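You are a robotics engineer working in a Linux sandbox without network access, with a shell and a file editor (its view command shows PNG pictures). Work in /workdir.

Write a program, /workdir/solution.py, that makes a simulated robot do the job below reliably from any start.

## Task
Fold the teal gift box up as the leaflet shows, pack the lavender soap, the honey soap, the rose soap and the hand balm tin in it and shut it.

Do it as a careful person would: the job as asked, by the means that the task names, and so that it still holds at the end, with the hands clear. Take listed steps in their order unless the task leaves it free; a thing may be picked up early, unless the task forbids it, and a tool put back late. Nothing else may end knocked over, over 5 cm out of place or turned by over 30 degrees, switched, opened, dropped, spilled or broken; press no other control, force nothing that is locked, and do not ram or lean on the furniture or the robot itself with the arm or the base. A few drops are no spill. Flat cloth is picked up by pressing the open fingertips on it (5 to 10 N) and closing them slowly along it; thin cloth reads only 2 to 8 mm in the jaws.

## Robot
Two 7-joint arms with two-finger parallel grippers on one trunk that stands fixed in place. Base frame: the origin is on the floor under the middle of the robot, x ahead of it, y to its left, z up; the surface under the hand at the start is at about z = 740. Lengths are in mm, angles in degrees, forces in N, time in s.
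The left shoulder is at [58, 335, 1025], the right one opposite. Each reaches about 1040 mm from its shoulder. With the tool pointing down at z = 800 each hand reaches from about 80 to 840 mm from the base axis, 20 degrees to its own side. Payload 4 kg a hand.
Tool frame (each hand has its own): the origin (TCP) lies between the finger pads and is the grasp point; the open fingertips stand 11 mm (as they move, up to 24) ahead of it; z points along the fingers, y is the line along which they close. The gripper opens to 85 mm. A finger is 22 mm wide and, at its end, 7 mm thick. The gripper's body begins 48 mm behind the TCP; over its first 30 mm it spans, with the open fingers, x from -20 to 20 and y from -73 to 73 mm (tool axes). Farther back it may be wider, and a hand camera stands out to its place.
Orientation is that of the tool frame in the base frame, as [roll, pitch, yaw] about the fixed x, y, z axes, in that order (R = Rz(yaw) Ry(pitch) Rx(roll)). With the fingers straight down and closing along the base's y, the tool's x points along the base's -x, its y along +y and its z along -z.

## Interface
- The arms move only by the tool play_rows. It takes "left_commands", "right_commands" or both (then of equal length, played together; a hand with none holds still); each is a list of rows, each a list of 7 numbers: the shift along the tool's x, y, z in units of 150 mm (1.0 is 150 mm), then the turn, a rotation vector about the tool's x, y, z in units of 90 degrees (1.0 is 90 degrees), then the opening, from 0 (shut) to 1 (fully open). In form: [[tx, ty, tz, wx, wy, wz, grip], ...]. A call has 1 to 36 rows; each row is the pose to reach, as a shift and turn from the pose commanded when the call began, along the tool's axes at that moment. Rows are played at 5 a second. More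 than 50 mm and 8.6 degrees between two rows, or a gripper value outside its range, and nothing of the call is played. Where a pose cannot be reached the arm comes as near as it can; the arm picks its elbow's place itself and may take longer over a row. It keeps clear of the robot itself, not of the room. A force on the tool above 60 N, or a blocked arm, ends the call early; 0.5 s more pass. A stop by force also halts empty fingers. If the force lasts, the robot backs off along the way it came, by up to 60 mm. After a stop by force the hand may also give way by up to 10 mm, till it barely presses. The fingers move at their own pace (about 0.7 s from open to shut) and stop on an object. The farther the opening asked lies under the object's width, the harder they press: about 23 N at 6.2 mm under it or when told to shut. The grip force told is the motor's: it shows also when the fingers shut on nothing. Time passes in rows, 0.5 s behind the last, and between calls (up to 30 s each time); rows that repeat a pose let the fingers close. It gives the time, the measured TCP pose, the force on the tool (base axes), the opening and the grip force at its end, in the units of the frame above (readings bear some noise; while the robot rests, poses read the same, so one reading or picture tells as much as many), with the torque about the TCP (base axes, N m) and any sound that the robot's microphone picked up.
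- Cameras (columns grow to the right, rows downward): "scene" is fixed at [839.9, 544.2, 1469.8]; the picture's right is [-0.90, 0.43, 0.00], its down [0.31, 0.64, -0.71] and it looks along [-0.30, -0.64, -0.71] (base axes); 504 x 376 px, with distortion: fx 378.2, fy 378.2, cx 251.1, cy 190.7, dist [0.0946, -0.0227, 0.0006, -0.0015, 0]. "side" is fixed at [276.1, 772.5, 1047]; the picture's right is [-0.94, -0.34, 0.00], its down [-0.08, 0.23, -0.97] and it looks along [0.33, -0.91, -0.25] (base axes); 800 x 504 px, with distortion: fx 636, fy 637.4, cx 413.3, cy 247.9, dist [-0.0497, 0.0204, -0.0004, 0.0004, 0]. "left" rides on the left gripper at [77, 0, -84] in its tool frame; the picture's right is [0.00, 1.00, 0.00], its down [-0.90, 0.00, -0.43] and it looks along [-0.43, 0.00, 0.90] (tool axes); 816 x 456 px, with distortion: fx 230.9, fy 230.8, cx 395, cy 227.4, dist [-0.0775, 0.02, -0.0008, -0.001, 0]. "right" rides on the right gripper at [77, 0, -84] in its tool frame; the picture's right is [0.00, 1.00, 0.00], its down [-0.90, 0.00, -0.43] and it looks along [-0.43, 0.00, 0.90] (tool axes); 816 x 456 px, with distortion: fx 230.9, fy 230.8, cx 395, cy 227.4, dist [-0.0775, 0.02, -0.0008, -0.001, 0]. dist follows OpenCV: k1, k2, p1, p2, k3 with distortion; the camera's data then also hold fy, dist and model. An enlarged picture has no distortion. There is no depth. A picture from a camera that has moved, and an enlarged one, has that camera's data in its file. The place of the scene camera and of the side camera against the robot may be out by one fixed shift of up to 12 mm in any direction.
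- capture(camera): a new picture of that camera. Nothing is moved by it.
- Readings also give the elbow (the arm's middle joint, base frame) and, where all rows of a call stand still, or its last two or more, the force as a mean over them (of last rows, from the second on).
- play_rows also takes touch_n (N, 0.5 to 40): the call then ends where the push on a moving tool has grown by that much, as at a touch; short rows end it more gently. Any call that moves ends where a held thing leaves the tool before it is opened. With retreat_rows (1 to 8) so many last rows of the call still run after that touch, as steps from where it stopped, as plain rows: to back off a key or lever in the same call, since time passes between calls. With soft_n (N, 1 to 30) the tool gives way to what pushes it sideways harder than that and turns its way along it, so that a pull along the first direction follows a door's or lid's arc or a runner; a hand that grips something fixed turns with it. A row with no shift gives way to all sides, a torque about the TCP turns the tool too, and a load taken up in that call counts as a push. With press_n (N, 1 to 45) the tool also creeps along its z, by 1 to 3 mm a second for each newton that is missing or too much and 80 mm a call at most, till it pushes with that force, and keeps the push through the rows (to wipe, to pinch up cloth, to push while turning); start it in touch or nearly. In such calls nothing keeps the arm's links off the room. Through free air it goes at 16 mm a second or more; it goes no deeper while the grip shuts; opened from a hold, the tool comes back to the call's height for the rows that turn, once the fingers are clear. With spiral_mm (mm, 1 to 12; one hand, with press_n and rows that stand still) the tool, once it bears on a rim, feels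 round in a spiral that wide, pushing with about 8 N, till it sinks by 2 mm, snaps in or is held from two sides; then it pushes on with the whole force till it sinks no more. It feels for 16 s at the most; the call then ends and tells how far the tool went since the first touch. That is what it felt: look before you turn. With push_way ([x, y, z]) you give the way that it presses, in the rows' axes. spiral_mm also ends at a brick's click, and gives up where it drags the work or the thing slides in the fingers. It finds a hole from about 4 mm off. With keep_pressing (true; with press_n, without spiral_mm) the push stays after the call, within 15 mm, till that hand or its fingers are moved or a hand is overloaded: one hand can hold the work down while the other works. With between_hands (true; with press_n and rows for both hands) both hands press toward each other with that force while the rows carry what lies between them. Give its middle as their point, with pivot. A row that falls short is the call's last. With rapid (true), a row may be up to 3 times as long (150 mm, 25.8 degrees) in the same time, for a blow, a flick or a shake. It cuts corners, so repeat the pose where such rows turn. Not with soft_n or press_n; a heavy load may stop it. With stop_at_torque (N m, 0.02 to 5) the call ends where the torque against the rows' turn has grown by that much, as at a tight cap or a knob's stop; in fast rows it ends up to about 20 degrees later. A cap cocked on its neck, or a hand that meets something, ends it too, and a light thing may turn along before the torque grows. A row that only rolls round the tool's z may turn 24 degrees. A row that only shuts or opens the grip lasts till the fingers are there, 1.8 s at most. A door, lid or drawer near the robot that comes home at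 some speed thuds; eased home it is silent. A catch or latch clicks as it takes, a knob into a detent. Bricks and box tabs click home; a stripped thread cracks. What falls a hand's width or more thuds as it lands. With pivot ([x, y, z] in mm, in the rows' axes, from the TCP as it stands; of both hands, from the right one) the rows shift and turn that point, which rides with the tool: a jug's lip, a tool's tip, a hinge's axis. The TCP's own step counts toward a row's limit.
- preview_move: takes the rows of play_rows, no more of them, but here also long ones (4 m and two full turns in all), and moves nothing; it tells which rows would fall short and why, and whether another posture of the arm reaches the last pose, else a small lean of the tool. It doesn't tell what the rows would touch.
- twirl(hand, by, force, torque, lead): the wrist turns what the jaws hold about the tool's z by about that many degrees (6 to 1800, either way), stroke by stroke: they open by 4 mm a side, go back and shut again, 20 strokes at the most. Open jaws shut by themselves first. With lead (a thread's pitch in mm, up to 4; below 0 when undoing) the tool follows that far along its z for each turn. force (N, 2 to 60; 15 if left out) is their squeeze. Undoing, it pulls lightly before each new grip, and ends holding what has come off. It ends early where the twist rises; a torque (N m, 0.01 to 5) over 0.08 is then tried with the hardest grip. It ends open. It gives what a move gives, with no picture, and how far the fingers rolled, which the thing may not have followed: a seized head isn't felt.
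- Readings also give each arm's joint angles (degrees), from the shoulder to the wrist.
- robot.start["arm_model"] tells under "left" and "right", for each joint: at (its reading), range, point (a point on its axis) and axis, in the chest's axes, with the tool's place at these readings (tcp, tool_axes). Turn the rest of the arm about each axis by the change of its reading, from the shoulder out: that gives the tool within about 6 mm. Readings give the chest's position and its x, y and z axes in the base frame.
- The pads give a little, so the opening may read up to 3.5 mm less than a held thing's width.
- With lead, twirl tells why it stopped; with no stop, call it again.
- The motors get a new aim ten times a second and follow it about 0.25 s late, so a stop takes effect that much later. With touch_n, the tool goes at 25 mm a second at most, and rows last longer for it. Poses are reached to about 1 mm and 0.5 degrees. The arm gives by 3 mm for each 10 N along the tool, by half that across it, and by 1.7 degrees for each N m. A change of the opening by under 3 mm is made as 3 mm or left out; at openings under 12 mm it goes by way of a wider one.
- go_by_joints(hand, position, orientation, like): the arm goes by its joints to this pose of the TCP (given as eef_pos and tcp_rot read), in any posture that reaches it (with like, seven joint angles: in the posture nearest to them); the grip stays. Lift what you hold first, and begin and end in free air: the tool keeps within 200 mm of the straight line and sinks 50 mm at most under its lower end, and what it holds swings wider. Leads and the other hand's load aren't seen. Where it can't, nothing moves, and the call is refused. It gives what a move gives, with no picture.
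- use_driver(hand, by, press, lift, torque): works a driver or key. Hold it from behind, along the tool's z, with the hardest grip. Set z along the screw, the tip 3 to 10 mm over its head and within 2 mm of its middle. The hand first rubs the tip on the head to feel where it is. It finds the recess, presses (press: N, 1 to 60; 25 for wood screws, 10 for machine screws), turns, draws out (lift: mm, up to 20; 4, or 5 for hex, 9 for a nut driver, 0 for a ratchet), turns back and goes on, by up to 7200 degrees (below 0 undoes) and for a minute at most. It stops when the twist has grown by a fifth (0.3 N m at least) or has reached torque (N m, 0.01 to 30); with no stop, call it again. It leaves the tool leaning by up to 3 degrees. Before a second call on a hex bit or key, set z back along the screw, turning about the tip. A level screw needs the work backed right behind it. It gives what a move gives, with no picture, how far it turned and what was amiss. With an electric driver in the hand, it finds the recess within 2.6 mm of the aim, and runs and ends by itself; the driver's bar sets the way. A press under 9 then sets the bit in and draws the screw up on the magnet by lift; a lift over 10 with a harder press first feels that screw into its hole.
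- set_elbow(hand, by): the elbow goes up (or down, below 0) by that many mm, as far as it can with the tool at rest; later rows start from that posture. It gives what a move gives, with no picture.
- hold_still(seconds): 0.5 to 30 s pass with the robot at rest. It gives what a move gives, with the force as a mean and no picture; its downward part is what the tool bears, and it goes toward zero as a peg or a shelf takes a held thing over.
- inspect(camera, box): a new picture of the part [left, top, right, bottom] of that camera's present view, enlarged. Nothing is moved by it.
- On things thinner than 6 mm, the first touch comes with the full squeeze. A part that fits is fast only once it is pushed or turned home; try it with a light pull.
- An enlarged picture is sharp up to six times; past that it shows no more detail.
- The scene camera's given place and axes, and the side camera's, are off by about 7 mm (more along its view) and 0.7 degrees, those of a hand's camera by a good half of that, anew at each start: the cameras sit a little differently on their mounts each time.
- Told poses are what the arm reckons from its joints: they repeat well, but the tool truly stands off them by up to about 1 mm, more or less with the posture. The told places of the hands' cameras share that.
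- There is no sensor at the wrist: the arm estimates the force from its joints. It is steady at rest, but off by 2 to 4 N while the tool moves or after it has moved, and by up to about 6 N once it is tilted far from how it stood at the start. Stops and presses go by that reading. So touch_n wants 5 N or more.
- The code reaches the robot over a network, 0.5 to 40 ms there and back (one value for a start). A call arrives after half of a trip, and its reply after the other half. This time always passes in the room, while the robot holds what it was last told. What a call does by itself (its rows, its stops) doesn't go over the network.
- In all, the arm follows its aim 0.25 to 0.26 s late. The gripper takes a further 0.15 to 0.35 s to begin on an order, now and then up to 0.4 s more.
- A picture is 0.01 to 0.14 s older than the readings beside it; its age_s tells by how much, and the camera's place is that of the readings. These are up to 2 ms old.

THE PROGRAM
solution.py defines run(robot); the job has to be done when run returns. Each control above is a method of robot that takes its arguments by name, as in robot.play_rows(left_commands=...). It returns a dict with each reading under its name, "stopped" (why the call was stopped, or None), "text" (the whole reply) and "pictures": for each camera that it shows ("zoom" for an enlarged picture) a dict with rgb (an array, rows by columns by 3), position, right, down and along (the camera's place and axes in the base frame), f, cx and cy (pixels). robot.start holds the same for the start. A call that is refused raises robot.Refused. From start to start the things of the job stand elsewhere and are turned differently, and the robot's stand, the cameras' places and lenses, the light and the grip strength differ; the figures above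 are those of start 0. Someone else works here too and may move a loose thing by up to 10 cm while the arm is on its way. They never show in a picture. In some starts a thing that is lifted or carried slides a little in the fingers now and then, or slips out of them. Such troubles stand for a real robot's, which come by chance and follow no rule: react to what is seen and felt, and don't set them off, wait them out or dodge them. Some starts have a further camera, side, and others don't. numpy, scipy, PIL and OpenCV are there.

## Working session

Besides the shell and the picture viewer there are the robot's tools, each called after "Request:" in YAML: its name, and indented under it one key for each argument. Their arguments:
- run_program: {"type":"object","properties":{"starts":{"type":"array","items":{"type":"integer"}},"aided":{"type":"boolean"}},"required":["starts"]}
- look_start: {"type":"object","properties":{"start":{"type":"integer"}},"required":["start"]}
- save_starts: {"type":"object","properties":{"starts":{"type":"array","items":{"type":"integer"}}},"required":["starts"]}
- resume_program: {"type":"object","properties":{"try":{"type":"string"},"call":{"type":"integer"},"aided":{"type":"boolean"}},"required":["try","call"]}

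Start 0 reads:
t: 0.0
left_eef_pos: [502.8, 206.3, 981.3]
left_tcp_rot: [-179.9, 0.0, -179.9]
left_wrist_force: [0.0, 0.0, 0.0]
left_ft_torque: [0.0, 0.0, 0.0]
left_grip_width: 85.2
left_grip_force: 0.0
left_joint angles: [-17.3, 33.5, -53.8, 87.4, 27.7, 73.2, 139.9]
left_elbow: [274.9, 406.2, 1377.9]
right_eef_pos: [452.7, -300.2, 1056.6]
right_tcp_rot: [180.0, 0.0, -180.0]
right_wrist_force: [0.0, 0.0, 0.0]
right_ft_torque: [0.0, 0.0, 0.0]
right_grip_width: 85.2
right_grip_force: 0.1
right_joint angles: [-46.0, 35.5, -86.5, 89.4, 35.5, 88.5, 139.2]
right_elbow: [218.2, -509.9, 1371.3]
chest position: [0.2, 0.0, 1024.8]
chest axes: [[1.0, 0.0004, 0.0], [-0.0004, 1.0, 0.0], [0.0, 0.0, 1.0]]
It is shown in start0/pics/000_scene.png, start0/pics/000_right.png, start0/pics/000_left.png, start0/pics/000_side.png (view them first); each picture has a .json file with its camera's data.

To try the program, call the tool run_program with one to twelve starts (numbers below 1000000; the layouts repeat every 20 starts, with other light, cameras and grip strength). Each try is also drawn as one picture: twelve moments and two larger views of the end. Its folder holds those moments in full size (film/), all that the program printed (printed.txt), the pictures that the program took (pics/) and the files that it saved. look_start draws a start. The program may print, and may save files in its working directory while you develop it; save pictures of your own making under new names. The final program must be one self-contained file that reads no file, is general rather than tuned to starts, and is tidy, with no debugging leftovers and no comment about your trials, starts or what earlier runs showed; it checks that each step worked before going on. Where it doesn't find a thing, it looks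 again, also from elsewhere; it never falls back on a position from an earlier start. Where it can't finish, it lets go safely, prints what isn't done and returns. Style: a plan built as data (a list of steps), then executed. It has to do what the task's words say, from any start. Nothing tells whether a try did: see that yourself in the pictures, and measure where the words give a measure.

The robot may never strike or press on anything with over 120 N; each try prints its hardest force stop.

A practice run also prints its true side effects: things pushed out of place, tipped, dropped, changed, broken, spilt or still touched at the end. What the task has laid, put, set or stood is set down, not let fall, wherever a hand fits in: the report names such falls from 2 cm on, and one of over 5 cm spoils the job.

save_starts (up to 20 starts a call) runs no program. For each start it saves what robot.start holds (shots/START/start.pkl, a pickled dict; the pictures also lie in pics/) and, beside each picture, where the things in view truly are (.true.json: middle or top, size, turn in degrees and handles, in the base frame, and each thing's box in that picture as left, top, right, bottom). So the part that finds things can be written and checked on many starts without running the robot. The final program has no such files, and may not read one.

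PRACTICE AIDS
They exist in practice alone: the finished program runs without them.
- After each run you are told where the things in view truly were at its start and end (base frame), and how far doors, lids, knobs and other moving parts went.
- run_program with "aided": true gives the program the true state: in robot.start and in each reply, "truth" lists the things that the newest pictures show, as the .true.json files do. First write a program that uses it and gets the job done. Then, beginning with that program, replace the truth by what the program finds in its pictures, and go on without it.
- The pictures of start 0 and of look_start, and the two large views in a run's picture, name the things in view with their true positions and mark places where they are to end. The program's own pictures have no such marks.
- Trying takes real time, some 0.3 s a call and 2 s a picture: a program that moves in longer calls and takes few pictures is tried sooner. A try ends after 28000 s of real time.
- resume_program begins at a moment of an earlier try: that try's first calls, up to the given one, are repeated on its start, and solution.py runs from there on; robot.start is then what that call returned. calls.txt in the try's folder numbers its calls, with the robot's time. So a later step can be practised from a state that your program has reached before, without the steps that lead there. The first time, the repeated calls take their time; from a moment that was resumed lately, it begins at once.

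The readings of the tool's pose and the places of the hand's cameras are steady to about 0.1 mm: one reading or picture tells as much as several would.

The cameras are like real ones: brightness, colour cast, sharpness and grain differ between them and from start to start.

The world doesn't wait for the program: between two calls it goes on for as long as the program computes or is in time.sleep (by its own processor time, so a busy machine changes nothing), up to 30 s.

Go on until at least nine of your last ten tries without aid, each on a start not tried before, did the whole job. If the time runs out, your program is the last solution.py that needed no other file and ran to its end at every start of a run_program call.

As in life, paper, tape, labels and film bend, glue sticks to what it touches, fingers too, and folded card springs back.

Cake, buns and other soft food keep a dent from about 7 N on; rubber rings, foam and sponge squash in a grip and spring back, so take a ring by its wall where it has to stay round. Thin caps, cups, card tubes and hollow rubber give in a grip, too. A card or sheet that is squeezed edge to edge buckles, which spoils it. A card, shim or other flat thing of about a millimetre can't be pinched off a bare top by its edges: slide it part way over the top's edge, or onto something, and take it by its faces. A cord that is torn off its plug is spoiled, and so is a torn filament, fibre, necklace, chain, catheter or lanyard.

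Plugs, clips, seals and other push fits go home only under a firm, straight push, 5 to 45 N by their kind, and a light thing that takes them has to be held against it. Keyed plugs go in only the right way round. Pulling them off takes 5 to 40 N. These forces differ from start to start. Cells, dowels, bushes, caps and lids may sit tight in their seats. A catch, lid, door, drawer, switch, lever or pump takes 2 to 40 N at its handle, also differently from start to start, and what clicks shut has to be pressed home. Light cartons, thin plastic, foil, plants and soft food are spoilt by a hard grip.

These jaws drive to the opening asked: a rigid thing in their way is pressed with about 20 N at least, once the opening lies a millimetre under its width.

```bash
cd /workdir; ls -laR . | head -60; cat start0/pics/*.json; nproc; free -g; python3 -V
```

```text
.:
total 16
drwxr-xr-x  4 agent agent 4096 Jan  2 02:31 .
drwxr-xr-x 22 root  root  4096 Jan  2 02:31 ..
drwxr-xr-x  2 agent agent 4096 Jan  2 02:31 pics
drwxr-xr-x  3 agent agent 4096 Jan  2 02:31 start0

./pics:
total 8
drwxr-xr-x 2 agent agent 4096 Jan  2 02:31 .
drwxr-xr-x 4 agent agent 4096 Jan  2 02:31 ..

./start0:
total 12
drwxr-xr-x 3 agent agent 4096 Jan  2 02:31 .
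drwxr-xr-x 4 agent agent 4096 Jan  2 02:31 ..
drwxr-xr-x 2 agent agent 4096 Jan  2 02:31 pics

./start0/pics:
total 1764
drwxr-xr-x 2 agent agent   4096 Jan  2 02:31 .
drwxr-xr-x 3 agent agent   4096 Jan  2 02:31 ..
-rw-r--r-- 1 agent agent    271 Jan  1  1970 000_left.json
-rw-r--r-- 1 agent agent 460787 Jan  1  1970 000_left.png
-rw-r--r-- 1 agent agent    273 Jan  1  1970 000_right.json
-rw-r--r-- 1 agent agent 498272 Jan  1  1970 000_right.png
-rw-r--r-- 1 agent agent    275 Jan  1  1970 000_scene.json
-rw-r--r-- 1 agent agent 309982 Jan  1  1970 000_scene.png
-rw-r--r-- 1 agent agent    274 Jan  1  1970 000_side.json
-rw-r--r-- 1 agent agent 505691 Jan  1  1970 000_side.png
{"position": [427.1, 206.6, 1065.6], "right": [-0.003, 1.0, -0.0034], "down": [0.9024, 0.0042, 0.4311], "along": [0.4311, -0.0017, -0.9024], "f": 230.9, "cx": 395.0, "cy": 227.4, "fy": 230.8, "dist": [-0.0775, 0.02, -0.0008, -0.001, 0], "model": "radial", "age_s": 0.049}{"position": [375.9, -299.1, 1140.9], "right": [-0.0009, 1.0, -0.0018], "down": [0.9025, 0.0016, 0.4307], "along": [0.4307, -0.0012, -0.9025], "f": 230.9, "cx": 395.0, "cy": 227.4, "fy": 230.8, "dist": [-0.0775, 0.02, -0.0008, -0.001, 0], "model": "radial", "age_s": 0.035}{"position": [839.9, 544.2, 1469.8], "right": [-0.9027, 0.4303, 0.0], "down": [0.3051, 0.6401, -0.7051], "along": [-0.3034, -0.6365, -0.7091], "f": 378.2, "cx": 251.1, "cy": 190.7, "fy": 378.2, "dist": [0.0946, -0.0227, 0.0006, -0.0015, 0], "model": "radial", "age_s": 0.025}{"position": [276.1, 772.5, 1047.0], "right": [-0.9417, -0.3363, 0.0], "down": [-0.0827, 0.2316, -0.9693], "along": [0.326, -0.9128, -0.246], "f": 636.0, "cx": 413.3, "cy": 247.9, "fy": 637.4, "dist": [-0.0497, 0.0204, -0.0004, 0.0004, 0], "model": "radial", "age_s": 0.036}2
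               total        used        free      shared  buff/cache   available
Mem:               3           0           3           0           0           3
Swap:              0           0           0
Python 3.13.15
```

View /workdir/start0/pics/000_scene.png

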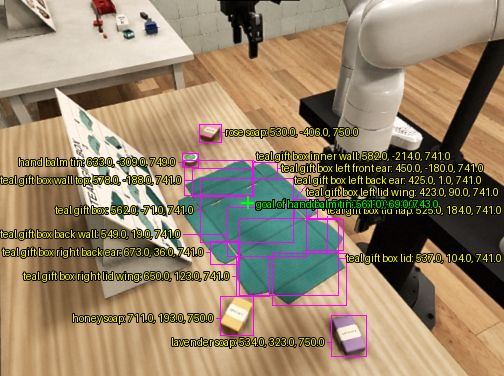

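View /workdir/start0/pics/000_right.png

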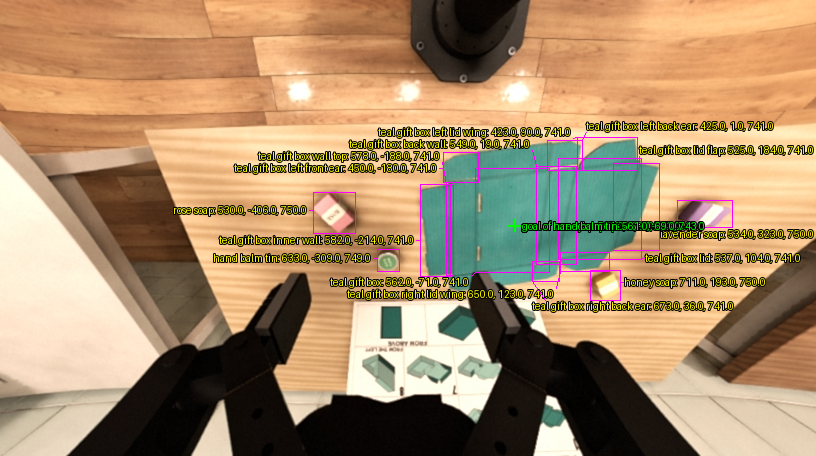

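View /workdir/start0/pics/000_left.png

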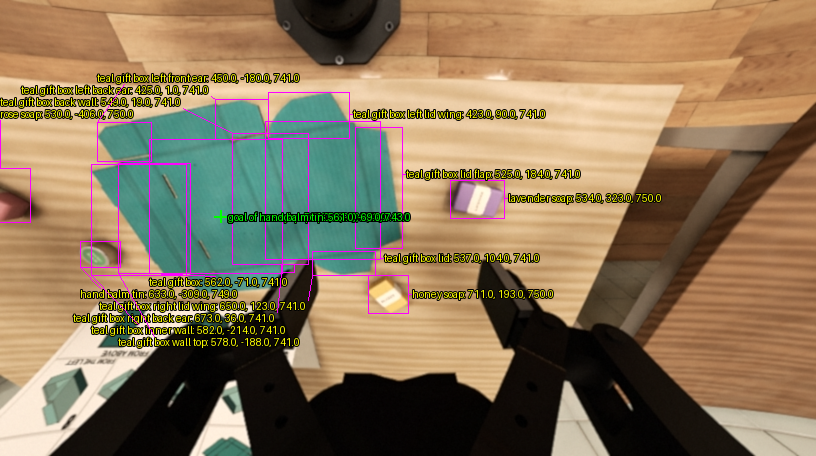

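View /workdir/start0/pics/000_side.png

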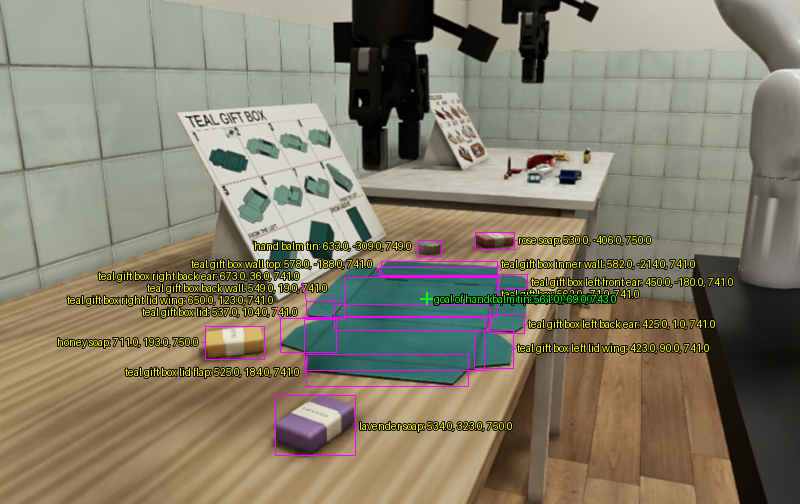

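Request:
save_starts:
  starts: [0,1,2,3,4,5,6,7,8,9,10,11,12,13,14,15,16,17,18,19]

```text
shots/0: start.pkl, pics/000_scene.true.json, pics/000_right.true.json, pics/000_left.true.json, pics/000_side.true.json
shots/1: start.pkl, pics/000_scene.true.json, pics/000_right.true.json, pics/000_left.true.json, pics/000_side.true.json
shots/2: start.pkl, pics/000_scene.true.json, pics/000_right.true.json, pics/000_left.true.json, pics/000_side.true.json
shots/3: start.pkl, pics/000_scene.true.json, pics/000_right.true.json, pics/000_left.true.json, pics/000_side.true.json
shots/4: start.pkl, pics/000_scene.true.json, pics/000_right.true.json, pics/000_left.true.json, pics/000_side.true.json
shots/5: start.pkl, pics/000_scene.true.json, pics/000_right.true.json, pics/000_left.true.json, pics/000_side.true.json
shots/6: start.pkl, pics/000_scene.true.json, pics/000_right.true.json, pics/000_left.true.json, pics/000_side.true.json
shots/7: start.pkl, pics/000_scene.true.json, pics/000_right.true.json, pics/000_left.true.json, pics/000_side.true.json
shots/8: start.pkl, pics/000_scene.true.json, pics/000_right.true.json, pics/000_left.true.json, pics/000_side.true.json
shots/9: start.pkl, pics/000_scene.true.json, pics/000_right.true.json, pics/000_left.true.json, pics/000_side.true.json
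shots/10: start.pkl, pics/000_scene.true.json, pics/000_right.true.json, pics/000_left.true.json, pics/000_side.true.json
shots/11: start.pkl, pics/000_scene.true.json, pics/000_right.true.json, pics/000_left.true.json, pics/000_side.true.json
shots/12: start.pkl, pics/000_scene.true.json, pics/000_right.true.json, pics/000_left.true.json, pics/000_side.true.json
shots/13: start.pkl, pics/000_scene.true.json, pics/000_right.true.json, pics/000_left.true.json, pics/000_side.true.json
shots/14: start.pkl, pics/000_scene.true.json, pics/000_right.true.json, pics/000_left.true.json, pics/000_side.true.json
shots/15: start.pkl, pics/000_scene.true.json, pics/000_right.true.json, pics/000_left.true.json, pics/000_side.true.json
shots/16: start.pkl, pics/000_scene.true.json, pics/000_right.true.json, pics/000_left.true.json, pics/000_side.true.json
shots/17: start.pkl, pics/000_scene.true.json, pics/000_right.true.json, pics/000_left.true.json, pics/000_side.true.json
shots/18: start.pkl, pics/000_scene.true.json, pics/000_right.true.json, pics/000_left.true.json, pics/000_side.true.json
shots/19: start.pkl, pics/000_scene.true.json, pics/000_right.true.json, pics/000_left.true.json, pics/000_side.true.json
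```

```bash
cd /workdir; ls -R shots/0; for c in scene right; do cat shots/0/pics/000_$c.true.json; echo; done; python3 -c "
import pickle
d=pickle.load(open('shots/0/start.pkl','rb'))
for k,v in d.items():
    if k=='pictures':
        for c,p in v.items(): print(c,{kk:(vv if kk!='rgb' else vv.shape) for kk,vv in p.items()})
    else: print(k,repr(v))
"; pip list 2>/dev/null
```

```text
shots/0:
pics
start.pkl

shots/0/pics:
000_left.json
000_left.png
000_left.true.json
000_right.json
000_right.png
000_right.true.json
000_scene.json
000_scene.png
000_scene.true.json
000_side.json
000_side.png
000_side.true.json
{"time_s": 0.0, "things": [{"name": "teal gift box", "centre": [562.0, -71.0, 741.0], "size": [203.0, 133.0, 3.0], "yaw": 8.0, "tilt": 0, "foot_top_z": [740.0, 743.0], "box": [200, 178, 293, 242]}, {"name": "lavender soap", "centre": [534.0, 323.0, 750.0], "size": [66.0, 42.0, 20.0], "yaw": 78.0, "tilt": 0, "foot_top_z": [740.0, 760.0], "box": [331, 315, 366, 356]}, {"name": "teal gift box inside", "top": [561.0, -69.0, 743.0], "size": [176.0, 96.0], "yaw": 8.0}, {"name": "honey soap", "centre": [711.0, 193.0, 750.0], "size": [66.0, 42.0, 20.0], "yaw": 38.0, "tilt": 0, "foot_top_z": [740.0, 760.0], "box": [220, 296, 253, 335]}, {"name": "rose soap", "centre": [530.0, -406.0, 750.0], "size": [66.0, 42.0, 20.0], "yaw": -140.0, "tilt": 0, "foot_top_z": [740.0, 760.0], "box": [199, 124, 221, 142]}, {"name": "hand balm tin", "centre": [633.0, -309.0, 749.0], "size": [43.0, 43.0, 19.0], "yaw": 16.0, "tilt": 0, "foot_top_z": [740.0, 759.0], "box": [182, 153, 198, 167]}, {"name": "teal gift box lid flap", "centre": [525.0, 184.0, 741.0], "handles": [[524.0, 196.0, 741.0]], "moves": "turns", "axis": [0.99, 0.14, 0.0], "pivot": [528.0, 164.0, 741.0], "now": 0.0, "shut_open":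 [90.0, 0.0], "box": [272, 253, 346, 305]}, {"name": "teal gift box lid", "centre": [537.0, 104.0, 741.0], "moves": "turns", "axis": [0.99, 0.14, 0.0], "pivot": [546.0, 43.0, 741.0], "now": -0.0, "shut_open": [90.0, 0.0], "box": [239, 218, 338, 295]}, {"name": "teal gift box left lid wing", "centre": [423.0, 90.0, 741.0], "handles": [[407.0, 100.0, 741.0]], "moves": "turns", "axis": [-0.14, 0.99, 0.0], "pivot": [441.0, 90.0, 741.0], "now": 0.0, "shut_open": [90.0, 0.0], "box": [306, 219, 343, 250]}, {"name": "teal gift box right lid wing", "centre": [650.0, 123.0, 741.0], "handles": [[663.0, 136.0, 741.0]], "moves": "turns", "axis": [0.14, -0.99, 0.0], "pivot": [633.0, 117.0, 741.0], "now": 0.0, "shut_open": [90.0, 0.0], "box": [236, 256, 269, 296]}, {"name": "teal gift box back wall", "centre": [549.0, 19.0, 741.0], "moves": "turns", "axis": [0.99, 0.14, 0.0], "pivot": [552.0, -5.0, 741.0], "now": -0.0, "shut_open": [90.0, 0.0], "box": [227, 207, 306, 256]}, {"name": "teal gift box left back ear", "centre": [425.0, 1.0, 741.0], "handles": [[431.0, 23.0, 741.0]], "moves": "turns", "axis": [0.99, 0.14, 0.0], "pivot": [428.0, -26.0, 741.0], "now": 0.0, "shut_open": [90.0, 0.0], "box": [294, 199, 317, 218]}, {"name": "teal gift box left front ear", "centre": [450.0, -180.0, 741.0], "handles": [[463.0, -201.0, 741.0]], "moves": "turns", "axis": [-0.99, -0.14, 0.0], "pivot": [446.0, -151.0, 741.0], "now": -0.0, "shut_open": [90.0, 0.0], "box": [253, 162, 277, 178]}, {"name": "teal gift box right back ear", "centre": [673.0, 36.0, 741.0], "handles": [[666.0, 56.0, 741.0]], "moves": "turns", "axis": [0.99, 0.14, 0.0], "pivot": [678.0, 10.0, 741.0], "now": 0.0, "shut_open": [90.0, 0.0], "box": [210, 241, 238, 264]}, {"name": "teal gift box inner wall", "centre": [582.0, -214.0,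 741.0], "handles": [[584.0, -230.0, 741.0]], "moves": "turns", "axis": [-0.99, -0.14, 0.0], "pivot": [579.0, -191.0, 741.0], "now": -0.0, "shut_open": [90.0, 0.0], "box": [184, 160, 252, 195]}, {"name": "teal gift box wall top", "centre": [578.0, -188.0, 741.0], "moves": "turns", "axis": [-0.99, -0.14, 0.0], "pivot": [578.0, -184.0, 741.0], "now": -0.0, "shut_open": [90.0, 0.0], "box": [192, 168, 253, 196]}]}
{"time_s": 0.0, "things": [{"name": "teal gift box", "centre": [562.0, -71.0, 741.0], "size": [203.0, 133.0, 3.0], "yaw": 8.0, "tilt": 0, "foot_top_z": [740.0, 743.0], "box": [475, 168, 549, 272]}, {"name": "lavender soap", "centre": [534.0, 323.0, 750.0], "size": [66.0, 42.0, 20.0], "yaw": 78.0, "tilt": 0, "foot_top_z": [740.0, 760.0], "box": [677, 200, 732, 227]}, {"name": "teal gift box inside", "top": [561.0, -69.0, 743.0], "size": [176.0, 96.0], "yaw": 8.0}, {"name": "honey soap", "centre": [711.0, 193.0, 750.0], "size": [66.0, 42.0, 20.0], "yaw": 38.0, "tilt": 0, "foot_top_z": [740.0, 760.0], "box": [590, 270, 620, 300]}, {"name": "rose soap", "centre": [530.0, -406.0, 750.0], "size": [66.0, 42.0, 20.0], "yaw": -140.0, "tilt": 0, "foot_top_z": [740.0, 760.0], "box": [313, 192, 355, 233]}, {"name": "hand balm tin", "centre": [633.0, -309.0, 749.0], "size": [43.0, 43.0, 19.0], "yaw": 16.0, "tilt": 0, "foot_top_z": [740.0, 759.0], "box": [377, 249, 399, 271]}, {"name": "teal gift box lid flap", "centre": [525.0, 184.0, 741.0], "handles": [[524.0, 196.0, 741.0]], "moves": "turns", "axis": [0.99, 0.14, 0.0], "pivot": [528.0, 164.0, 741.0], "now": 0.0, "shut_open": [90.0, 0.0], "box": [613, 163, 659, 250]}, {"name": "teal gift box lid", "centre": [537.0, 104.0, 741.0], "moves": "turns", "axis": [0.99, 0.14, 0.0], "pivot": [546.0, 43.0, 741.0], "now": -0.0, "shut_open":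 [90.0, 0.0], "box": [558, 158, 641, 259]}, {"name": "teal gift box left lid wing", "centre": [423.0, 90.0, 741.0], "handles": [[407.0, 100.0, 741.0]], "moves": "turns", "axis": [-0.14, 0.99, 0.0], "pivot": [441.0, 90.0, 741.0], "now": 0.0, "shut_open": [90.0, 0.0], "box": [577, 137, 637, 170]}, {"name": "teal gift box right lid wing", "centre": [650.0, 123.0, 741.0], "handles": [[663.0, 136.0, 741.0]], "moves": "turns", "axis": [0.14, -0.99, 0.0], "pivot": [633.0, 117.0, 741.0], "now": 0.0, "shut_open": [90.0, 0.0], "box": [560, 252, 609, 271]}, {"name": "teal gift box back wall", "centre": [549.0, 19.0, 741.0], "moves": "turns", "axis": [0.99, 0.14, 0.0], "pivot": [552.0, -5.0, 741.0], "now": -0.0, "shut_open": [90.0, 0.0], "box": [536, 166, 576, 264]}, {"name": "teal gift box left back ear", "centre": [425.0, 1.0, 741.0], "handles": [[431.0, 23.0, 741.0]], "moves": "turns", "axis": [0.99, 0.14, 0.0], "pivot": [428.0, -26.0, 741.0], "now": 0.0, "shut_open": [90.0, 0.0], "box": [547, 140, 582, 170]}, {"name": "teal gift box left front ear", "centre": [450.0, -180.0, 741.0], "handles": [[463.0, -201.0, 741.0]], "moves": "turns", "axis": [-0.99, -0.14, 0.0], "pivot": [446.0, -151.0, 741.0], "now": -0.0, "shut_open": [90.0, 0.0], "box": [443, 152, 478, 182]}, {"name": "teal gift box right back ear", "centre": [673.0, 36.0, 741.0], "handles": [[666.0, 56.0, 741.0]], "moves": "turns", "axis": [0.99, 0.14, 0.0], "pivot": [678.0, 10.0, 741.0], "now": 0.0, "shut_open": [90.0, 0.0], "box": [532, 261, 559, 281]}, {"name": "teal gift box inner wall", "centre": [582.0, -214.0, 741.0], "handles": [[584.0, -230.0, 741.0]], "moves": "turns", "axis": [-0.99, -0.14, 0.0], "pivot": [579.0, -191.0, 741.0], "now": -0.0, "shut_open": [90.0, 0.0], "box": [420, 184, 450, 276]}, {"name": "teal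 gift box wall top", "centre": [578.0, -188.0, 741.0], "moves": "turns", "axis": [-0.99, -0.14, 0.0], "pivot": [578.0, -184.0, 741.0], "now": -0.0, "shut_open": [90.0, 0.0], "box": [446, 184, 453, 275]}]}
stopped None
text 't: 0.0\nleft_eef_pos: [502.8, 206.3, 981.3]\nleft_tcp_rot: [-179.9, 0.0, -179.9]\nleft_wrist_force: [0.0, 0.0, 0.0]\nleft_ft_torque: [0.0, 0.0, 0.0]\nleft_grip_width: 85.2\nleft_grip_force: 0.0\nleft_joint angles: [-17.3, 33.5, -53.8, 87.4, 27.7, 73.2, 139.9]\nleft_elbow: [274.9, 406.2, 1377.9]\nright_eef_pos: [452.7, -300.2, 1056.6]\nright_tcp_rot: [180.0, 0.0, -180.0]\nright_wrist_force: [0.0, 0.0, 0.0]\nright_ft_torque: [0.0, 0.0, 0.0]\nright_grip_width: 85.2\nright_grip_force: 0.1\nright_joint angles: [-46.0, 35.5, -86.5, 89.4, 35.5, 88.5, 139.2]\nright_elbow: [218.2, -509.9, 1371.3]\nchest position: [0.2, 0.0, 1024.8]\nchest axes: [[1.0, 0.0004, 0.0], [-0.0004, 1.0, 0.0], [0.0, 0.0, 1.0]]'
t 0.0
left_eef_pos [502.8, 206.3, 981.3]
left_tcp_rot [-179.9, 0.0, -179.9]
left_wrist_force [0.0, 0.0, 0.0]
left_ft_torque [0.0, 0.0, 0.0]
left_grip_width 85.2
left_grip_force 0.0
left_joint angles [-17.3, 33.5, -53.8, 87.4, 27.7, 73.2, 139.9]
left_elbow [274.9, 406.2, 1377.9]
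right_eef_pos [452.7, -300.2, 1056.6]
right_tcp_rot [180.0, 0.0, -180.0]
right_wrist_force [0.0, 0.0, 0.0]
right_ft_torque [0.0, 0.0, 0.0]
right_grip_width 85.2
right_grip_force 0.1
right_joint angles [-46.0, 35.5, -86.5, 89.4, 35.5, 88.5, 139.2]
right_elbow [218.2, -509.9, 1371.3]
chest position [0.2, 0.0, 1024.8]
chest axes [[1.0, 0.0004, 0.0], [-0.0004, 1.0, 0.0], [0.0, 0.0, 1.0]]
scene {'position': array([ 839.9,  544.2, 1469.8]), 'right': array([-0.9027,  0.4303,  0.    ]), 'down': array([ 0.3051,  0.6401, -0.7051]), 'along': array([-0.3034, -0.6365, -0.7091]), 'f': 378.2, 'cx': 251.1, 'cy': 190.7, 'fy': 378.2, 'dist': array([ 0.0946, -0.0227,  0.0006, -0.0015,  0.    ]), 'model': 'radial', 'age_s': 0.025, 'rgb': (376, 504, 3)}
right {'position': array([ 375.9, -299.1, 1140.9]), 'right': array([-9.0e-04,  1.0e+00, -1.8e-03]), 'down': array([0.9025, 0.0016, 0.4307]), 'along': array([ 0.4307, -0.0012, -0.9025]), 'f': 230.9, 'cx': 395.0, 'cy': 227.4, 'fy': 230.8, 'dist': array([-0.0775,  0.02  , -0.0008, -0.001 ,  0.    ]), 'model': 'radial', 'age_s': 0.035, 'rgb': (456, 816, 3)}
left {'position': array([ 427.1,  206.6, 1065.6]), 'right': array([-0.003 ,  1.    , -0.0034]), 'down': array([0.9024, 0.0042, 0.4311]), 'along': array([ 0.4311, -0.0017, -0.9024]), 'f': 230.9, 'cx': 395.0, 'cy': 227.4, 'fy': 230.8, 'dist': array([-0.0775,  0.02  , -0.0008, -0.001 ,  0.    ]), 'model': 'radial', 'age_s': 0.049, 'rgb': (456, 816, 3)}
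side {'position': array([ 276.1,  772.5, 1047. ]), 'right': array([-0.9417, -0.3363,  0.    ]), 'down': array([-0.0827,  0.2316, -0.9693]), 'along': array([ 0.326 , -0.9128, -0.246 ]), 'f': 636.0, 'cx': 413.3, 'cy': 247.9, 'fy': 637.4, 'dist': array([-0.0497,  0.0204, -0.0004,  0.0004,  0.    ]), 'model': 'radial', 'age_s': 0.036, 'rgb': (504, 800, 3)}
arm_model {'left': {'at': [-17.29, 33.52, -53.79, 87.41, 27.66, 73.15, 139.91], 'range': [[-175.0, 175.0], [-126.0, 126.0], [-175.0, 175.0], [2.0, 145.0], [-175.0, 175.0], [-117.0, 117.0], [-175.0, 175.0]], 'point': [[60.0, 330.0, -128.4], [58.4, 335.1, 0.0], [167.4, 375.8, 175.4], [275.4, 405.4, 353.6], [425.2, 272.2, 296.4], [502.8, 206.8, 265.9], [502.8, 206.3, 98.4]], 'axis': [[0.0, 0.0, -1.0], [-0.2972, 0.9548, 0.0], [0.5273, 0.1642, 0.8337], [0.4667, 0.764, -0.4456], [0.7332, -0.6159, -0.2882], [0.643, 0.7659, -0.0012], [0.0005, -0.002, -1.0]], 'slides': [False, False, False, False, False, False, False], 'tcp': [502.8, 206.0, -43.6], 'tool_axes': [[-1.0, -0.0014, -0.0005], [-0.0014, 1.0, -0.002], [0.0005, -0.002, -1.0]]}, 'right': {'at': [-45.98, 35.51, -86.49, 89.36, 35.48, 88.5, 139.18], 'range': [[-175.0, 175.0], [-126.0, 126.0], [-175.0, 175.0], [2.0, 145.0], [-175.0, 175.0], [-117.0, 117.0], [-175.0, 175.0]], 'point': [[60.0, -330.0, -128.4], [56.1, -333.7, 0.0], [136.5, -426.0, 171.2], [218.1, -509.9, 346.2], [372.5, -369.8, 344.4], [452.6, -300.5, 341.6], [452.5, -300.4, 174.1]], 'axis': [[0.0, 0.0, 1.0], [0.7191, 0.695, 0.0], [-0.4037, 0.4177, -0.814], [-0.5206, 0.6267, 0.5798], [-0.7568, -0.6531, 0.0265], [-0.6534, 0.757, -0.0005], [-0.0001, 0.0006, 1.0]], 'slides': [False, False, False, False, False, False, False], 'tcp': [452.5, -300.5, 32.1], 'tool_axes': [[-1.0, 0.0005, -0.0001], [0.0005, 1.0, -0.0006],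 [0.0001, -0.0006, -1.0]]}}
```

```bash
cd /workdir; python3 -c "
import cv2, numpy as np
ims=[cv2.imread(f'shots/{i}/pics/000_scene.png') for i in range(20)]
print([im.shape for im in ims])
ims=[cv2.resize(im,(504,376)) for im in ims]
for i,im in enumerate(ims): cv2.putText(im,str(i),(5,25),0,0.9,(0,0,255),2)
cv2.imwrite('m0.png',np.vstack([np.hstack(ims[r*3:r*3+3]) for r in range(3)]))
ims.append(ims[0]*0)
cv2.imwrite('m1.png',np.vstack([np.hstack(ims[9+r*3:9+r*3+3]) for r in range(4)]))
"
python3 -c "
import json,glob,pickle
for i in range(20):
    th={}
    for f in glob.glob(f'/workdir/shots/{i}/pics/*.true.json'):
        for t in json.load(open(f))['things']: th[t['name']]=t
    d=pickle.load(open(f'/workdir/shots/{i}/start.pkl','rb'))
    print(i,list(d['pictures']),d['left_eef_pos'],d['right_eef_pos'],d['chest position'])
    for n,t in th.items():
        if 'size' in t: print('   ',n,t.get('centre',t.get('top')),t['size'],t['yaw'])
    print('    parts',[n.replace('teal gift box ','') for n,t in th.items() if 'size' not in t])
"
```

```text
[(376, 504, 3), (376, 504, 3), (376, 504, 3), (376, 504, 3), (376, 504, 3), (376, 504, 3), (376, 504, 3), (376, 504, 3), (376, 504, 3), (376, 504, 3), (376, 504, 3), (376, 504, 3), (376, 504, 3), (376, 504, 3), (376, 504, 3), (376, 504, 3), (376, 504, 3), (376, 504, 3), (376, 504, 3), (376, 504, 3)]
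0 ['scene', 'right', 'left', 'side'] [502.8, 206.3, 981.3] [452.7, -300.2, 1056.6] [0.2, 0.0, 1024.8]
    teal gift box [562.0, -71.0, 741.0] [203.0, 133.0, 3.0] 8.0
    lavender soap [534.0, 323.0, 750.0] [66.0, 42.0, 20.0] 78.0
    teal gift box inside [561.0, -69.0, 743.0] [176.0, 96.0] 8.0
    honey soap [711.0, 193.0, 750.0] [66.0, 42.0, 20.0] 38.0
    rose soap [530.0, -406.0, 750.0] [66.0, 42.0, 20.0] -140.0
    hand balm tin [633.0, -309.0, 749.0] [43.0, 43.0, 19.0] 16.0
    parts ['lid flap', 'lid', 'left lid wing', 'right lid wing', 'back wall', 'left back ear', 'left front ear', 'right back ear', 'inner wall', 'wall top']
1 ['scene', 'right', 'left', 'side'] [508.0, 192.3, 999.5] [566.1, -313.8, 972.2] [0.1, 0.2, 1024.9]
    teal gift box [619.0, -96.0, 741.0] [203.0, 133.0, 3.0] 6.0
    lavender soap [465.0, 315.0, 750.0] [66.0, 42.0, 20.0] -11.0
    teal gift box inside [619.0, -94.0, 743.0] [176.0, 96.0] 6.0
    honey soap [742.0, 319.0, 750.0] [66.0, 42.0, 20.0] -150.0
    rose soap [586.0, -377.0, 750.0] [66.0, 42.0, 20.0] -81.0
    hand balm tin [787.0, -363.0, 749.0] [43.0, 43.0, 19.0] 134.0
    parts ['inner wall', 'wall top', 'left front ear', 'front wall', 'lid flap', 'left lid wing', 'lid', 'left side', 'right front ear', 'left back ear']
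2 ['scene', 'right', 'left', 'side'] [493.7, 226.8, 991.7] [538.8, -252.8, 976.1] [-0.1, 0.0, 1025.0]
    teal gift box [500.0, -7.0, 741.0] [203.0, 133.0, 3.0] -51.0
    lavender soap [454.0, 336.0, 750.0] [66.0, 42.0, 20.0] 87.0
    teal gift box inside [501.0, -6.0, 743.0] [176.0, 96.0] -51.0
    honey soap [561.0, 257.0, 750.0] [66.0, 42.0, 20.0] -161.0
    rose soap [458.0, -249.0, 750.0] [66.0, 42.0, 20.0] 154.0
    hand balm tin [660.0, -359.0, 749.0] [43.0, 43.0, 19.0] 13.0
    parts ['right front ear', 'left lid wing', 'left back ear', 'right side', 'left side', 'lid', 'back wall', 'wall top', 'inner wall', 'front wall']
3 ['scene', 'right', 'left', 'side'] [489.0, 392.3, 999.0] [376.0, -2.4, 1065.4] [-0.1, 0.0, 1024.6]
    teal gift box [383.0, 221.0, 741.0] [203.0, 133.0, 3.0] -158.0
    lavender soap [601.0, 455.0, 750.0] [66.0, 42.0, 20.0] 30.0
    teal gift box inside [383.0, 219.0, 743.0] [176.0, 96.0] -158.0
    honey soap [317.0, 418.0, 750.0] [66.0, 42.0, 20.0] 149.0
    rose soap [695.0, -134.0, 750.0] [66.0, 42.0, 20.0] 6.0
    hand balm tin [486.0, -169.0, 749.0] [43.0, 43.0, 19.0] 22.0
    parts ['left front ear', 'left side', 'wall top', 'inner wall', 'front wall', 'right lid wing', 'left back ear', 'lid', 'lid flap', 'right back ear']
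4 ['scene', 'right', 'left', 'side'] [542.9, 314.5, 995.2] [514.0, -177.4, 1013.7] [-0.1, 0.0, 1024.8]
    teal gift box [538.0, 34.0, 741.0] [203.0, 133.0, 3.0] -23.0
    lavender soap [438.0, 329.0, 750.0] [66.0, 42.0, 20.0] -137.0
    teal gift box inside [539.0, 36.0, 743.0] [176.0, 96.0] -23.0
    honey soap [677.0, 379.0, 750.0] [66.0, 42.0, 20.0] -11.0
    rose soap [469.0, -200.0, 750.0] [66.0, 42.0, 20.0] 95.0
    hand balm tin [611.0, -381.0, 749.0] [43.0, 43.0, 19.0] -115.0
    parts ['left lid wing', 'lid flap', 'inner wall', 'lid', 'wall top', 'front wall', 'right front ear', 'left back ear', 'back wall', 'right lid wing']
5 ['scene', 'right', 'left', 'side'] [510.3, 187.5, 1002.2] [500.8, -211.6, 1053.6] [0.0, -0.0, 1024.7]
    teal gift box [537.0, 22.0, 741.0] [203.0, 133.0, 3.0] 28.0
    lavender soap [437.0, 441.0, 750.0] [66.0, 42.0, 20.0] 144.0
    teal gift box inside [536.0, 23.0, 743.0] [176.0, 96.0] 28.0
    honey soap [665.0, 243.0, 750.0] [66.0, 42.0, 20.0] -100.0
    rose soap [428.0, -259.0, 750.0] [66.0, 42.0, 20.0] 57.0
    hand balm tin [596.0, -339.0, 749.0] [43.0, 43.0, 19.0] -122.0
    parts ['lid', 'right lid wing', 'back wall', 'right back ear', 'lid flap', 'left lid wing', 'right side', 'left back ear', 'left front ear', 'inner wall']
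6 ['scene', 'right', 'left', 'side'] [425.6, 173.1, 1069.5] [481.2, -253.3, 1058.6] [-0.0, -0.0, 1024.9]
    teal gift box [429.0, -27.0, 741.0] [203.0, 133.0, 3.0] -11.0
    lavender soap [302.0, 227.0, 750.0] [66.0, 42.0, 20.0] -72.0
    teal gift box inside [429.0, -26.0, 743.0] [176.0, 96.0] -11.0
    honey soap [542.0, 274.0, 750.0] [66.0, 42.0, 20.0] 23.0
    rose soap [351.0, -457.0, 750.0] [66.0, 42.0, 20.0] -2.0
    hand balm tin [280.0, -267.0, 749.0] [43.0, 43.0, 19.0] 70.0
    parts ['lid', 'lid flap', 'left lid wing', 'inner wall', 'right front ear', 'wall top', 'back wall', 'front wall', 'left back ear', 'right lid wing']
7 ['scene', 'right', 'left', 'side'] [482.6, 252.0, 1020.1] [520.9, -153.6, 999.5] [-0.1, 0.0, 1024.9]
    teal gift box [512.0, 55.0, 741.0] [203.0, 133.0, 3.0] -15.0
    lavender soap [395.0, 343.0, 750.0] [66.0, 42.0, 20.0] 36.0
    teal gift box inside [512.0, 57.0, 743.0] [176.0, 96.0] -15.0
    honey soap [514.0, 407.0, 750.0] [66.0, 42.0, 20.0] -170.0
    rose soap [529.0, -238.0, 750.0] [66.0, 42.0, 20.0] -13.0
    hand balm tin [614.0, -308.0, 749.0] [43.0, 43.0, 19.0] -78.0
    parts ['inner wall', 'wall top', 'left lid wing', 'right front ear', 'front wall', 'lid', 'left back ear', 'lid flap', 'back wall', 'right side']
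8 ['scene', 'right', 'left', 'side'] [515.6, 171.9, 1000.4] [447.5, -308.4, 1040.6] [0.0, -0.1, 1024.9]
    teal gift box [567.0, -88.0, 741.0] [203.0, 133.0, 3.0] 4.0
    lavender soap [494.0, 234.0, 750.0] [66.0, 42.0, 20.0] 130.0
    teal gift box inside [567.0, -87.0, 743.0] [176.0, 96.0] 4.0
    honey soap [584.0, 230.0, 750.0] [66.0, 42.0, 20.0] -128.0
    rose soap [629.0, -374.0, 750.0] [66.0, 42.0, 20.0] -26.0
    hand balm tin [519.0, -356.0, 749.0] [43.0, 43.0, 19.0] -15.0
    parts ['lid flap', 'lid', 'left lid wing', 'right lid wing', 'back wall', 'left front ear', 'left back ear', 'inner wall', 'wall top', 'front wall']
9 ['scene', 'right', 'left', 'side'] [438.6, 137.7, 1059.7] [444.6, -312.3, 1045.7] [-0.2, 0.1, 1024.9]
    teal gift box [527.0, -136.0, 741.0] [203.0, 133.0, 3.0] -3.0
    lavender soap [489.0, 262.0, 750.0] [66.0, 42.0, 20.0] 142.0
    teal gift box inside [527.0, -134.0, 743.0] [176.0, 96.0] -3.0
    honey soap [648.0, 228.0, 750.0] [66.0, 42.0, 20.0] 114.0
    rose soap [442.0, -360.0, 750.0] [66.0, 42.0, 20.0] -58.0
    hand balm tin [780.0, -364.0, 749.0] [43.0, 43.0, 19.0] 29.0
    parts ['inner wall', 'wall top', 'left front ear', 'front wall', 'left lid wing', 'lid flap', 'lid', 'left side', 'left back ear', 'right front ear']
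10 ['scene', 'right', 'left', 'side'] [529.8, 119.8, 982.9] [495.2, -223.8, 1000.4] [0.0, 0.0, 1024.9]
    teal gift box [523.0, -77.0, 741.0] [203.0, 133.0, 3.0] 37.0
    lavender soap [647.0, 265.0, 750.0] [66.0, 42.0, 20.0] 173.0
    teal gift box inside [522.0, -76.0, 743.0] [176.0, 96.0] 37.0
    honey soap [526.0, 297.0, 750.0] [66.0, 42.0, 20.0] 158.0
    rose soap [592.0, -441.0, 750.0] [66.0, 42.0, 20.0] -148.0
    hand balm tin [535.0, -345.0, 749.0] [43.0, 43.0, 19.0] -91.0
    parts ['right lid wing', 'right back ear', 'left front ear', 'lid', 'left side', 'back wall', 'front wall', 'wall top', 'inner wall', 'right side']
11 ['scene', 'right', 'left', 'side'] [505.9, 198.4, 1008.6] [478.6, -258.1, 998.3] [0.0, -0.1, 1024.8]
    teal gift box [475.0, -38.0, 741.0] [203.0, 133.0, 3.0] -8.0
    lavender soap [614.0, 245.0, 750.0] [66.0, 42.0, 20.0] 155.0
    teal gift box inside [475.0, -36.0, 743.0] [176.0, 96.0] -8.0
    honey soap [389.0, 302.0, 750.0] [66.0, 42.0, 20.0] -169.0
    rose soap [671.0, -442.0, 750.0] [66.0, 42.0, 20.0] -81.0
    hand balm tin [582.0, -352.0, 749.0] [43.0, 43.0, 19.0] -134.0
    parts ['lid flap', 'inner wall', 'lid', 'wall top', 'front wall', 'left lid wing', 'right lid wing', 'right front ear', 'back wall', 'left front ear']
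12 ['scene', 'right', 'left', 'side'] [502.0, 208.1, 1007.7] [514.9, -174.9, 1008.3] [-0.0, 0.1, 1024.8]
    teal gift box [561.0, 47.0, 741.0] [203.0, 133.0, 3.0] -37.0
    lavender soap [407.0, 320.0, 750.0] [66.0, 42.0, 20.0] 152.0
    teal gift box inside [562.0, 48.0, 743.0] [176.0, 96.0] -37.0
    honey soap [521.0, 372.0, 750.0] [66.0, 42.0, 20.0] 141.0
    rose soap [448.0, -347.0, 750.0] [66.0, 42.0, 20.0] 158.0
    hand balm tin [571.0, -295.0, 749.0] [43.0, 43.0, 19.0] -21.0
    parts ['left back ear', 'left lid wing', 'left side', 'inner wall', 'right front ear', 'wall top', 'back wall', 'front wall', 'lid', 'left front ear']
13 ['scene', 'right', 'left', 'side'] [502.8, 374.6, 1011.7] [529.6, -121.9, 1025.6] [-0.0, -0.1, 1024.8]
    teal gift box [495.0, 46.0, 741.0] [203.0, 133.0, 3.0] 10.0
    lavender soap [506.0, 527.0, 750.0] [66.0, 42.0, 20.0] -81.0
    teal gift box inside [495.0, 47.0, 743.0] [176.0, 96.0] 10.0
    honey soap [448.0, 419.0, 750.0] [66.0, 42.0, 20.0] -7.0
    rose soap [607.0, -203.0, 750.0] [66.0, 42.0, 20.0] -88.0
    hand balm tin [490.0, -190.0, 749.0] [43.0, 43.0, 19.0] -120.0
    parts ['lid flap', 'inner wall', 'wall top', 'front wall', 'right lid wing', 'lid', 'right front ear', 'left front ear', 'right side', 'left lid wing']
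14 ['scene', 'right', 'left', 'side'] [445.5, 112.4, 1043.5] [450.1, -304.5, 1037.4] [-0.1, -0.1, 1024.7]
    teal gift box [543.0, -25.0, 741.0] [203.0, 133.0, 3.0] -152.0
    lavender soap [460.0, 347.0, 750.0] [66.0, 42.0, 20.0] 74.0
    teal gift box inside [543.0, -27.0, 743.0] [176.0, 96.0] -152.0
    honey soap [599.0, 211.0, 750.0] [66.0, 42.0, 20.0] 55.0
    rose soap [466.0, -416.0, 750.0] [66.0, 42.0, 20.0] 85.0
    hand balm tin [671.0, -437.0, 749.0] [43.0, 43.0, 19.0] 138.0
    parts ['inner wall', 'wall top', 'front wall', 'right lid wing', 'right front ear', 'right back ear', 'left front ear', 'right side', 'lid', 'lid flap']
15 ['scene', 'right', 'left', 'side'] [530.8, 295.4, 1008.0] [522.9, -148.5, 1019.3] [-0.1, -0.0, 1024.7]
    teal gift box [610.0, 14.0, 741.0] [203.0, 133.0, 3.0] 24.0
    lavender soap [501.0, 346.0, 750.0] [66.0, 42.0, 20.0] -5.0
    teal gift box inside [609.0, 15.0, 743.0] [176.0, 96.0] 24.0
    honey soap [631.0, 357.0, 750.0] [66.0, 42.0, 20.0] 121.0
    rose soap [670.0, -286.0, 750.0] [66.0, 42.0, 20.0] 56.0
    hand balm tin [540.0, -270.0, 749.0] [43.0, 43.0, 19.0] 128.0
    parts ['lid flap', 'left front ear', 'lid', 'right lid wing', 'left side', 'wall top', 'front wall', 'inner wall', 'left lid wing', 'back wall']
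16 ['scene', 'right', 'left', 'side'] [524.3, 141.4, 1008.7] [533.8, -406.8, 1001.9] [-0.0, -0.0, 1024.8]
    teal gift box [549.0, -119.0, 741.0] [203.0, 133.0, 3.0] -38.0
    lavender soap [465.0, 185.0, 750.0] [66.0, 42.0, 20.0] 31.0
    teal gift box inside [550.0, -117.0, 743.0] [176.0, 96.0] -38.0
    honey soap [757.0, 285.0, 750.0] [66.0, 42.0, 20.0] 80.0
    rose soap [634.0, -410.0, 750.0] [66.0, 42.0, 20.0] 106.0
    hand balm tin [774.0, -456.0, 749.0] [43.0, 43.0, 19.0] 140.0
    parts ['left lid wing', 'left back ear', 'right front ear', 'inner wall', 'lid', 'lid flap', 'wall top', 'left side', 'back wall', 'front wall']
17 ['scene', 'right', 'left', 'side'] [508.1, 192.1, 999.7] [475.4, -263.5, 1043.0] [-0.0, 0.1, 1024.8]
    teal gift box [546.0, -70.0, 741.0] [203.0, 133.0, 3.0] 17.0
    lavender soap [590.0, 228.0, 750.0] [66.0, 42.0, 20.0] 111.0
    teal gift box inside [546.0, -68.0, 743.0] [176.0, 96.0] 17.0
    honey soap [492.0, 371.0, 750.0] [66.0, 42.0, 20.0] -87.0
    rose soap [371.0, -356.0, 750.0] [66.0, 42.0, 20.0] 130.0
    hand balm tin [546.0, -320.0, 749.0] [43.0, 43.0, 19.0] -60.0
    parts ['lid flap', 'lid', 'right lid wing', 'left front ear', 'left lid wing', 'back wall', 'right back ear', 'inner wall', 'wall top', 'front wall']
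18 ['scene', 'right', 'left', 'side'] [502.5, 205.6, 1023.7] [481.9, -251.3, 1003.7] [0.2, 0.1, 1024.8]
    teal gift box [526.0, -11.0, 741.0] [203.0, 133.0, 3.0] -41.0
    lavender soap [556.0, 408.0, 750.0] [66.0, 42.0, 20.0] 63.0
    teal gift box inside [527.0, -10.0, 743.0] [176.0, 96.0] -41.0
    honey soap [383.0, 352.0, 750.0] [66.0, 42.0, 20.0] -72.0
    rose soap [456.0, -384.0, 750.0] [66.0, 42.0, 20.0] -79.0
    hand balm tin [494.0, -291.0, 749.0] [43.0, 43.0, 19.0] -136.0
    parts ['left lid wing', 'right front ear', 'left back ear', 'inner wall', 'wall top', 'front wall', 'left side', 'lid', 'back wall', 'right side']
19 ['scene', 'right', 'left', 'side'] [515.1, 262.0, 1025.8] [443.7, -121.8, 1071.6] [0.1, -0.2, 1024.8]
    teal gift box [503.0, 40.0, 741.0] [203.0, 133.0, 3.0] -100.0
    lavender soap [729.0, 345.0, 750.0] [66.0, 42.0, 20.0] -58.0
    teal gift box inside [504.0, 40.0, 743.0] [176.0, 96.0] -100.0
    honey soap [642.0, 313.0, 750.0] [66.0, 42.0, 20.0] 173.0
    rose soap [557.0, -161.0, 750.0] [66.0, 42.0, 20.0] -67.0
    hand balm tin [607.0, -330.0, 749.0] [43.0, 43.0, 19.0] -123.0
    parts ['left side', 'left front ear', 'left back ear', 'right side', 'right front ear', 'right back ear', 'front wall', 'left lid wing', 'wall top', 'inner wall']
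```

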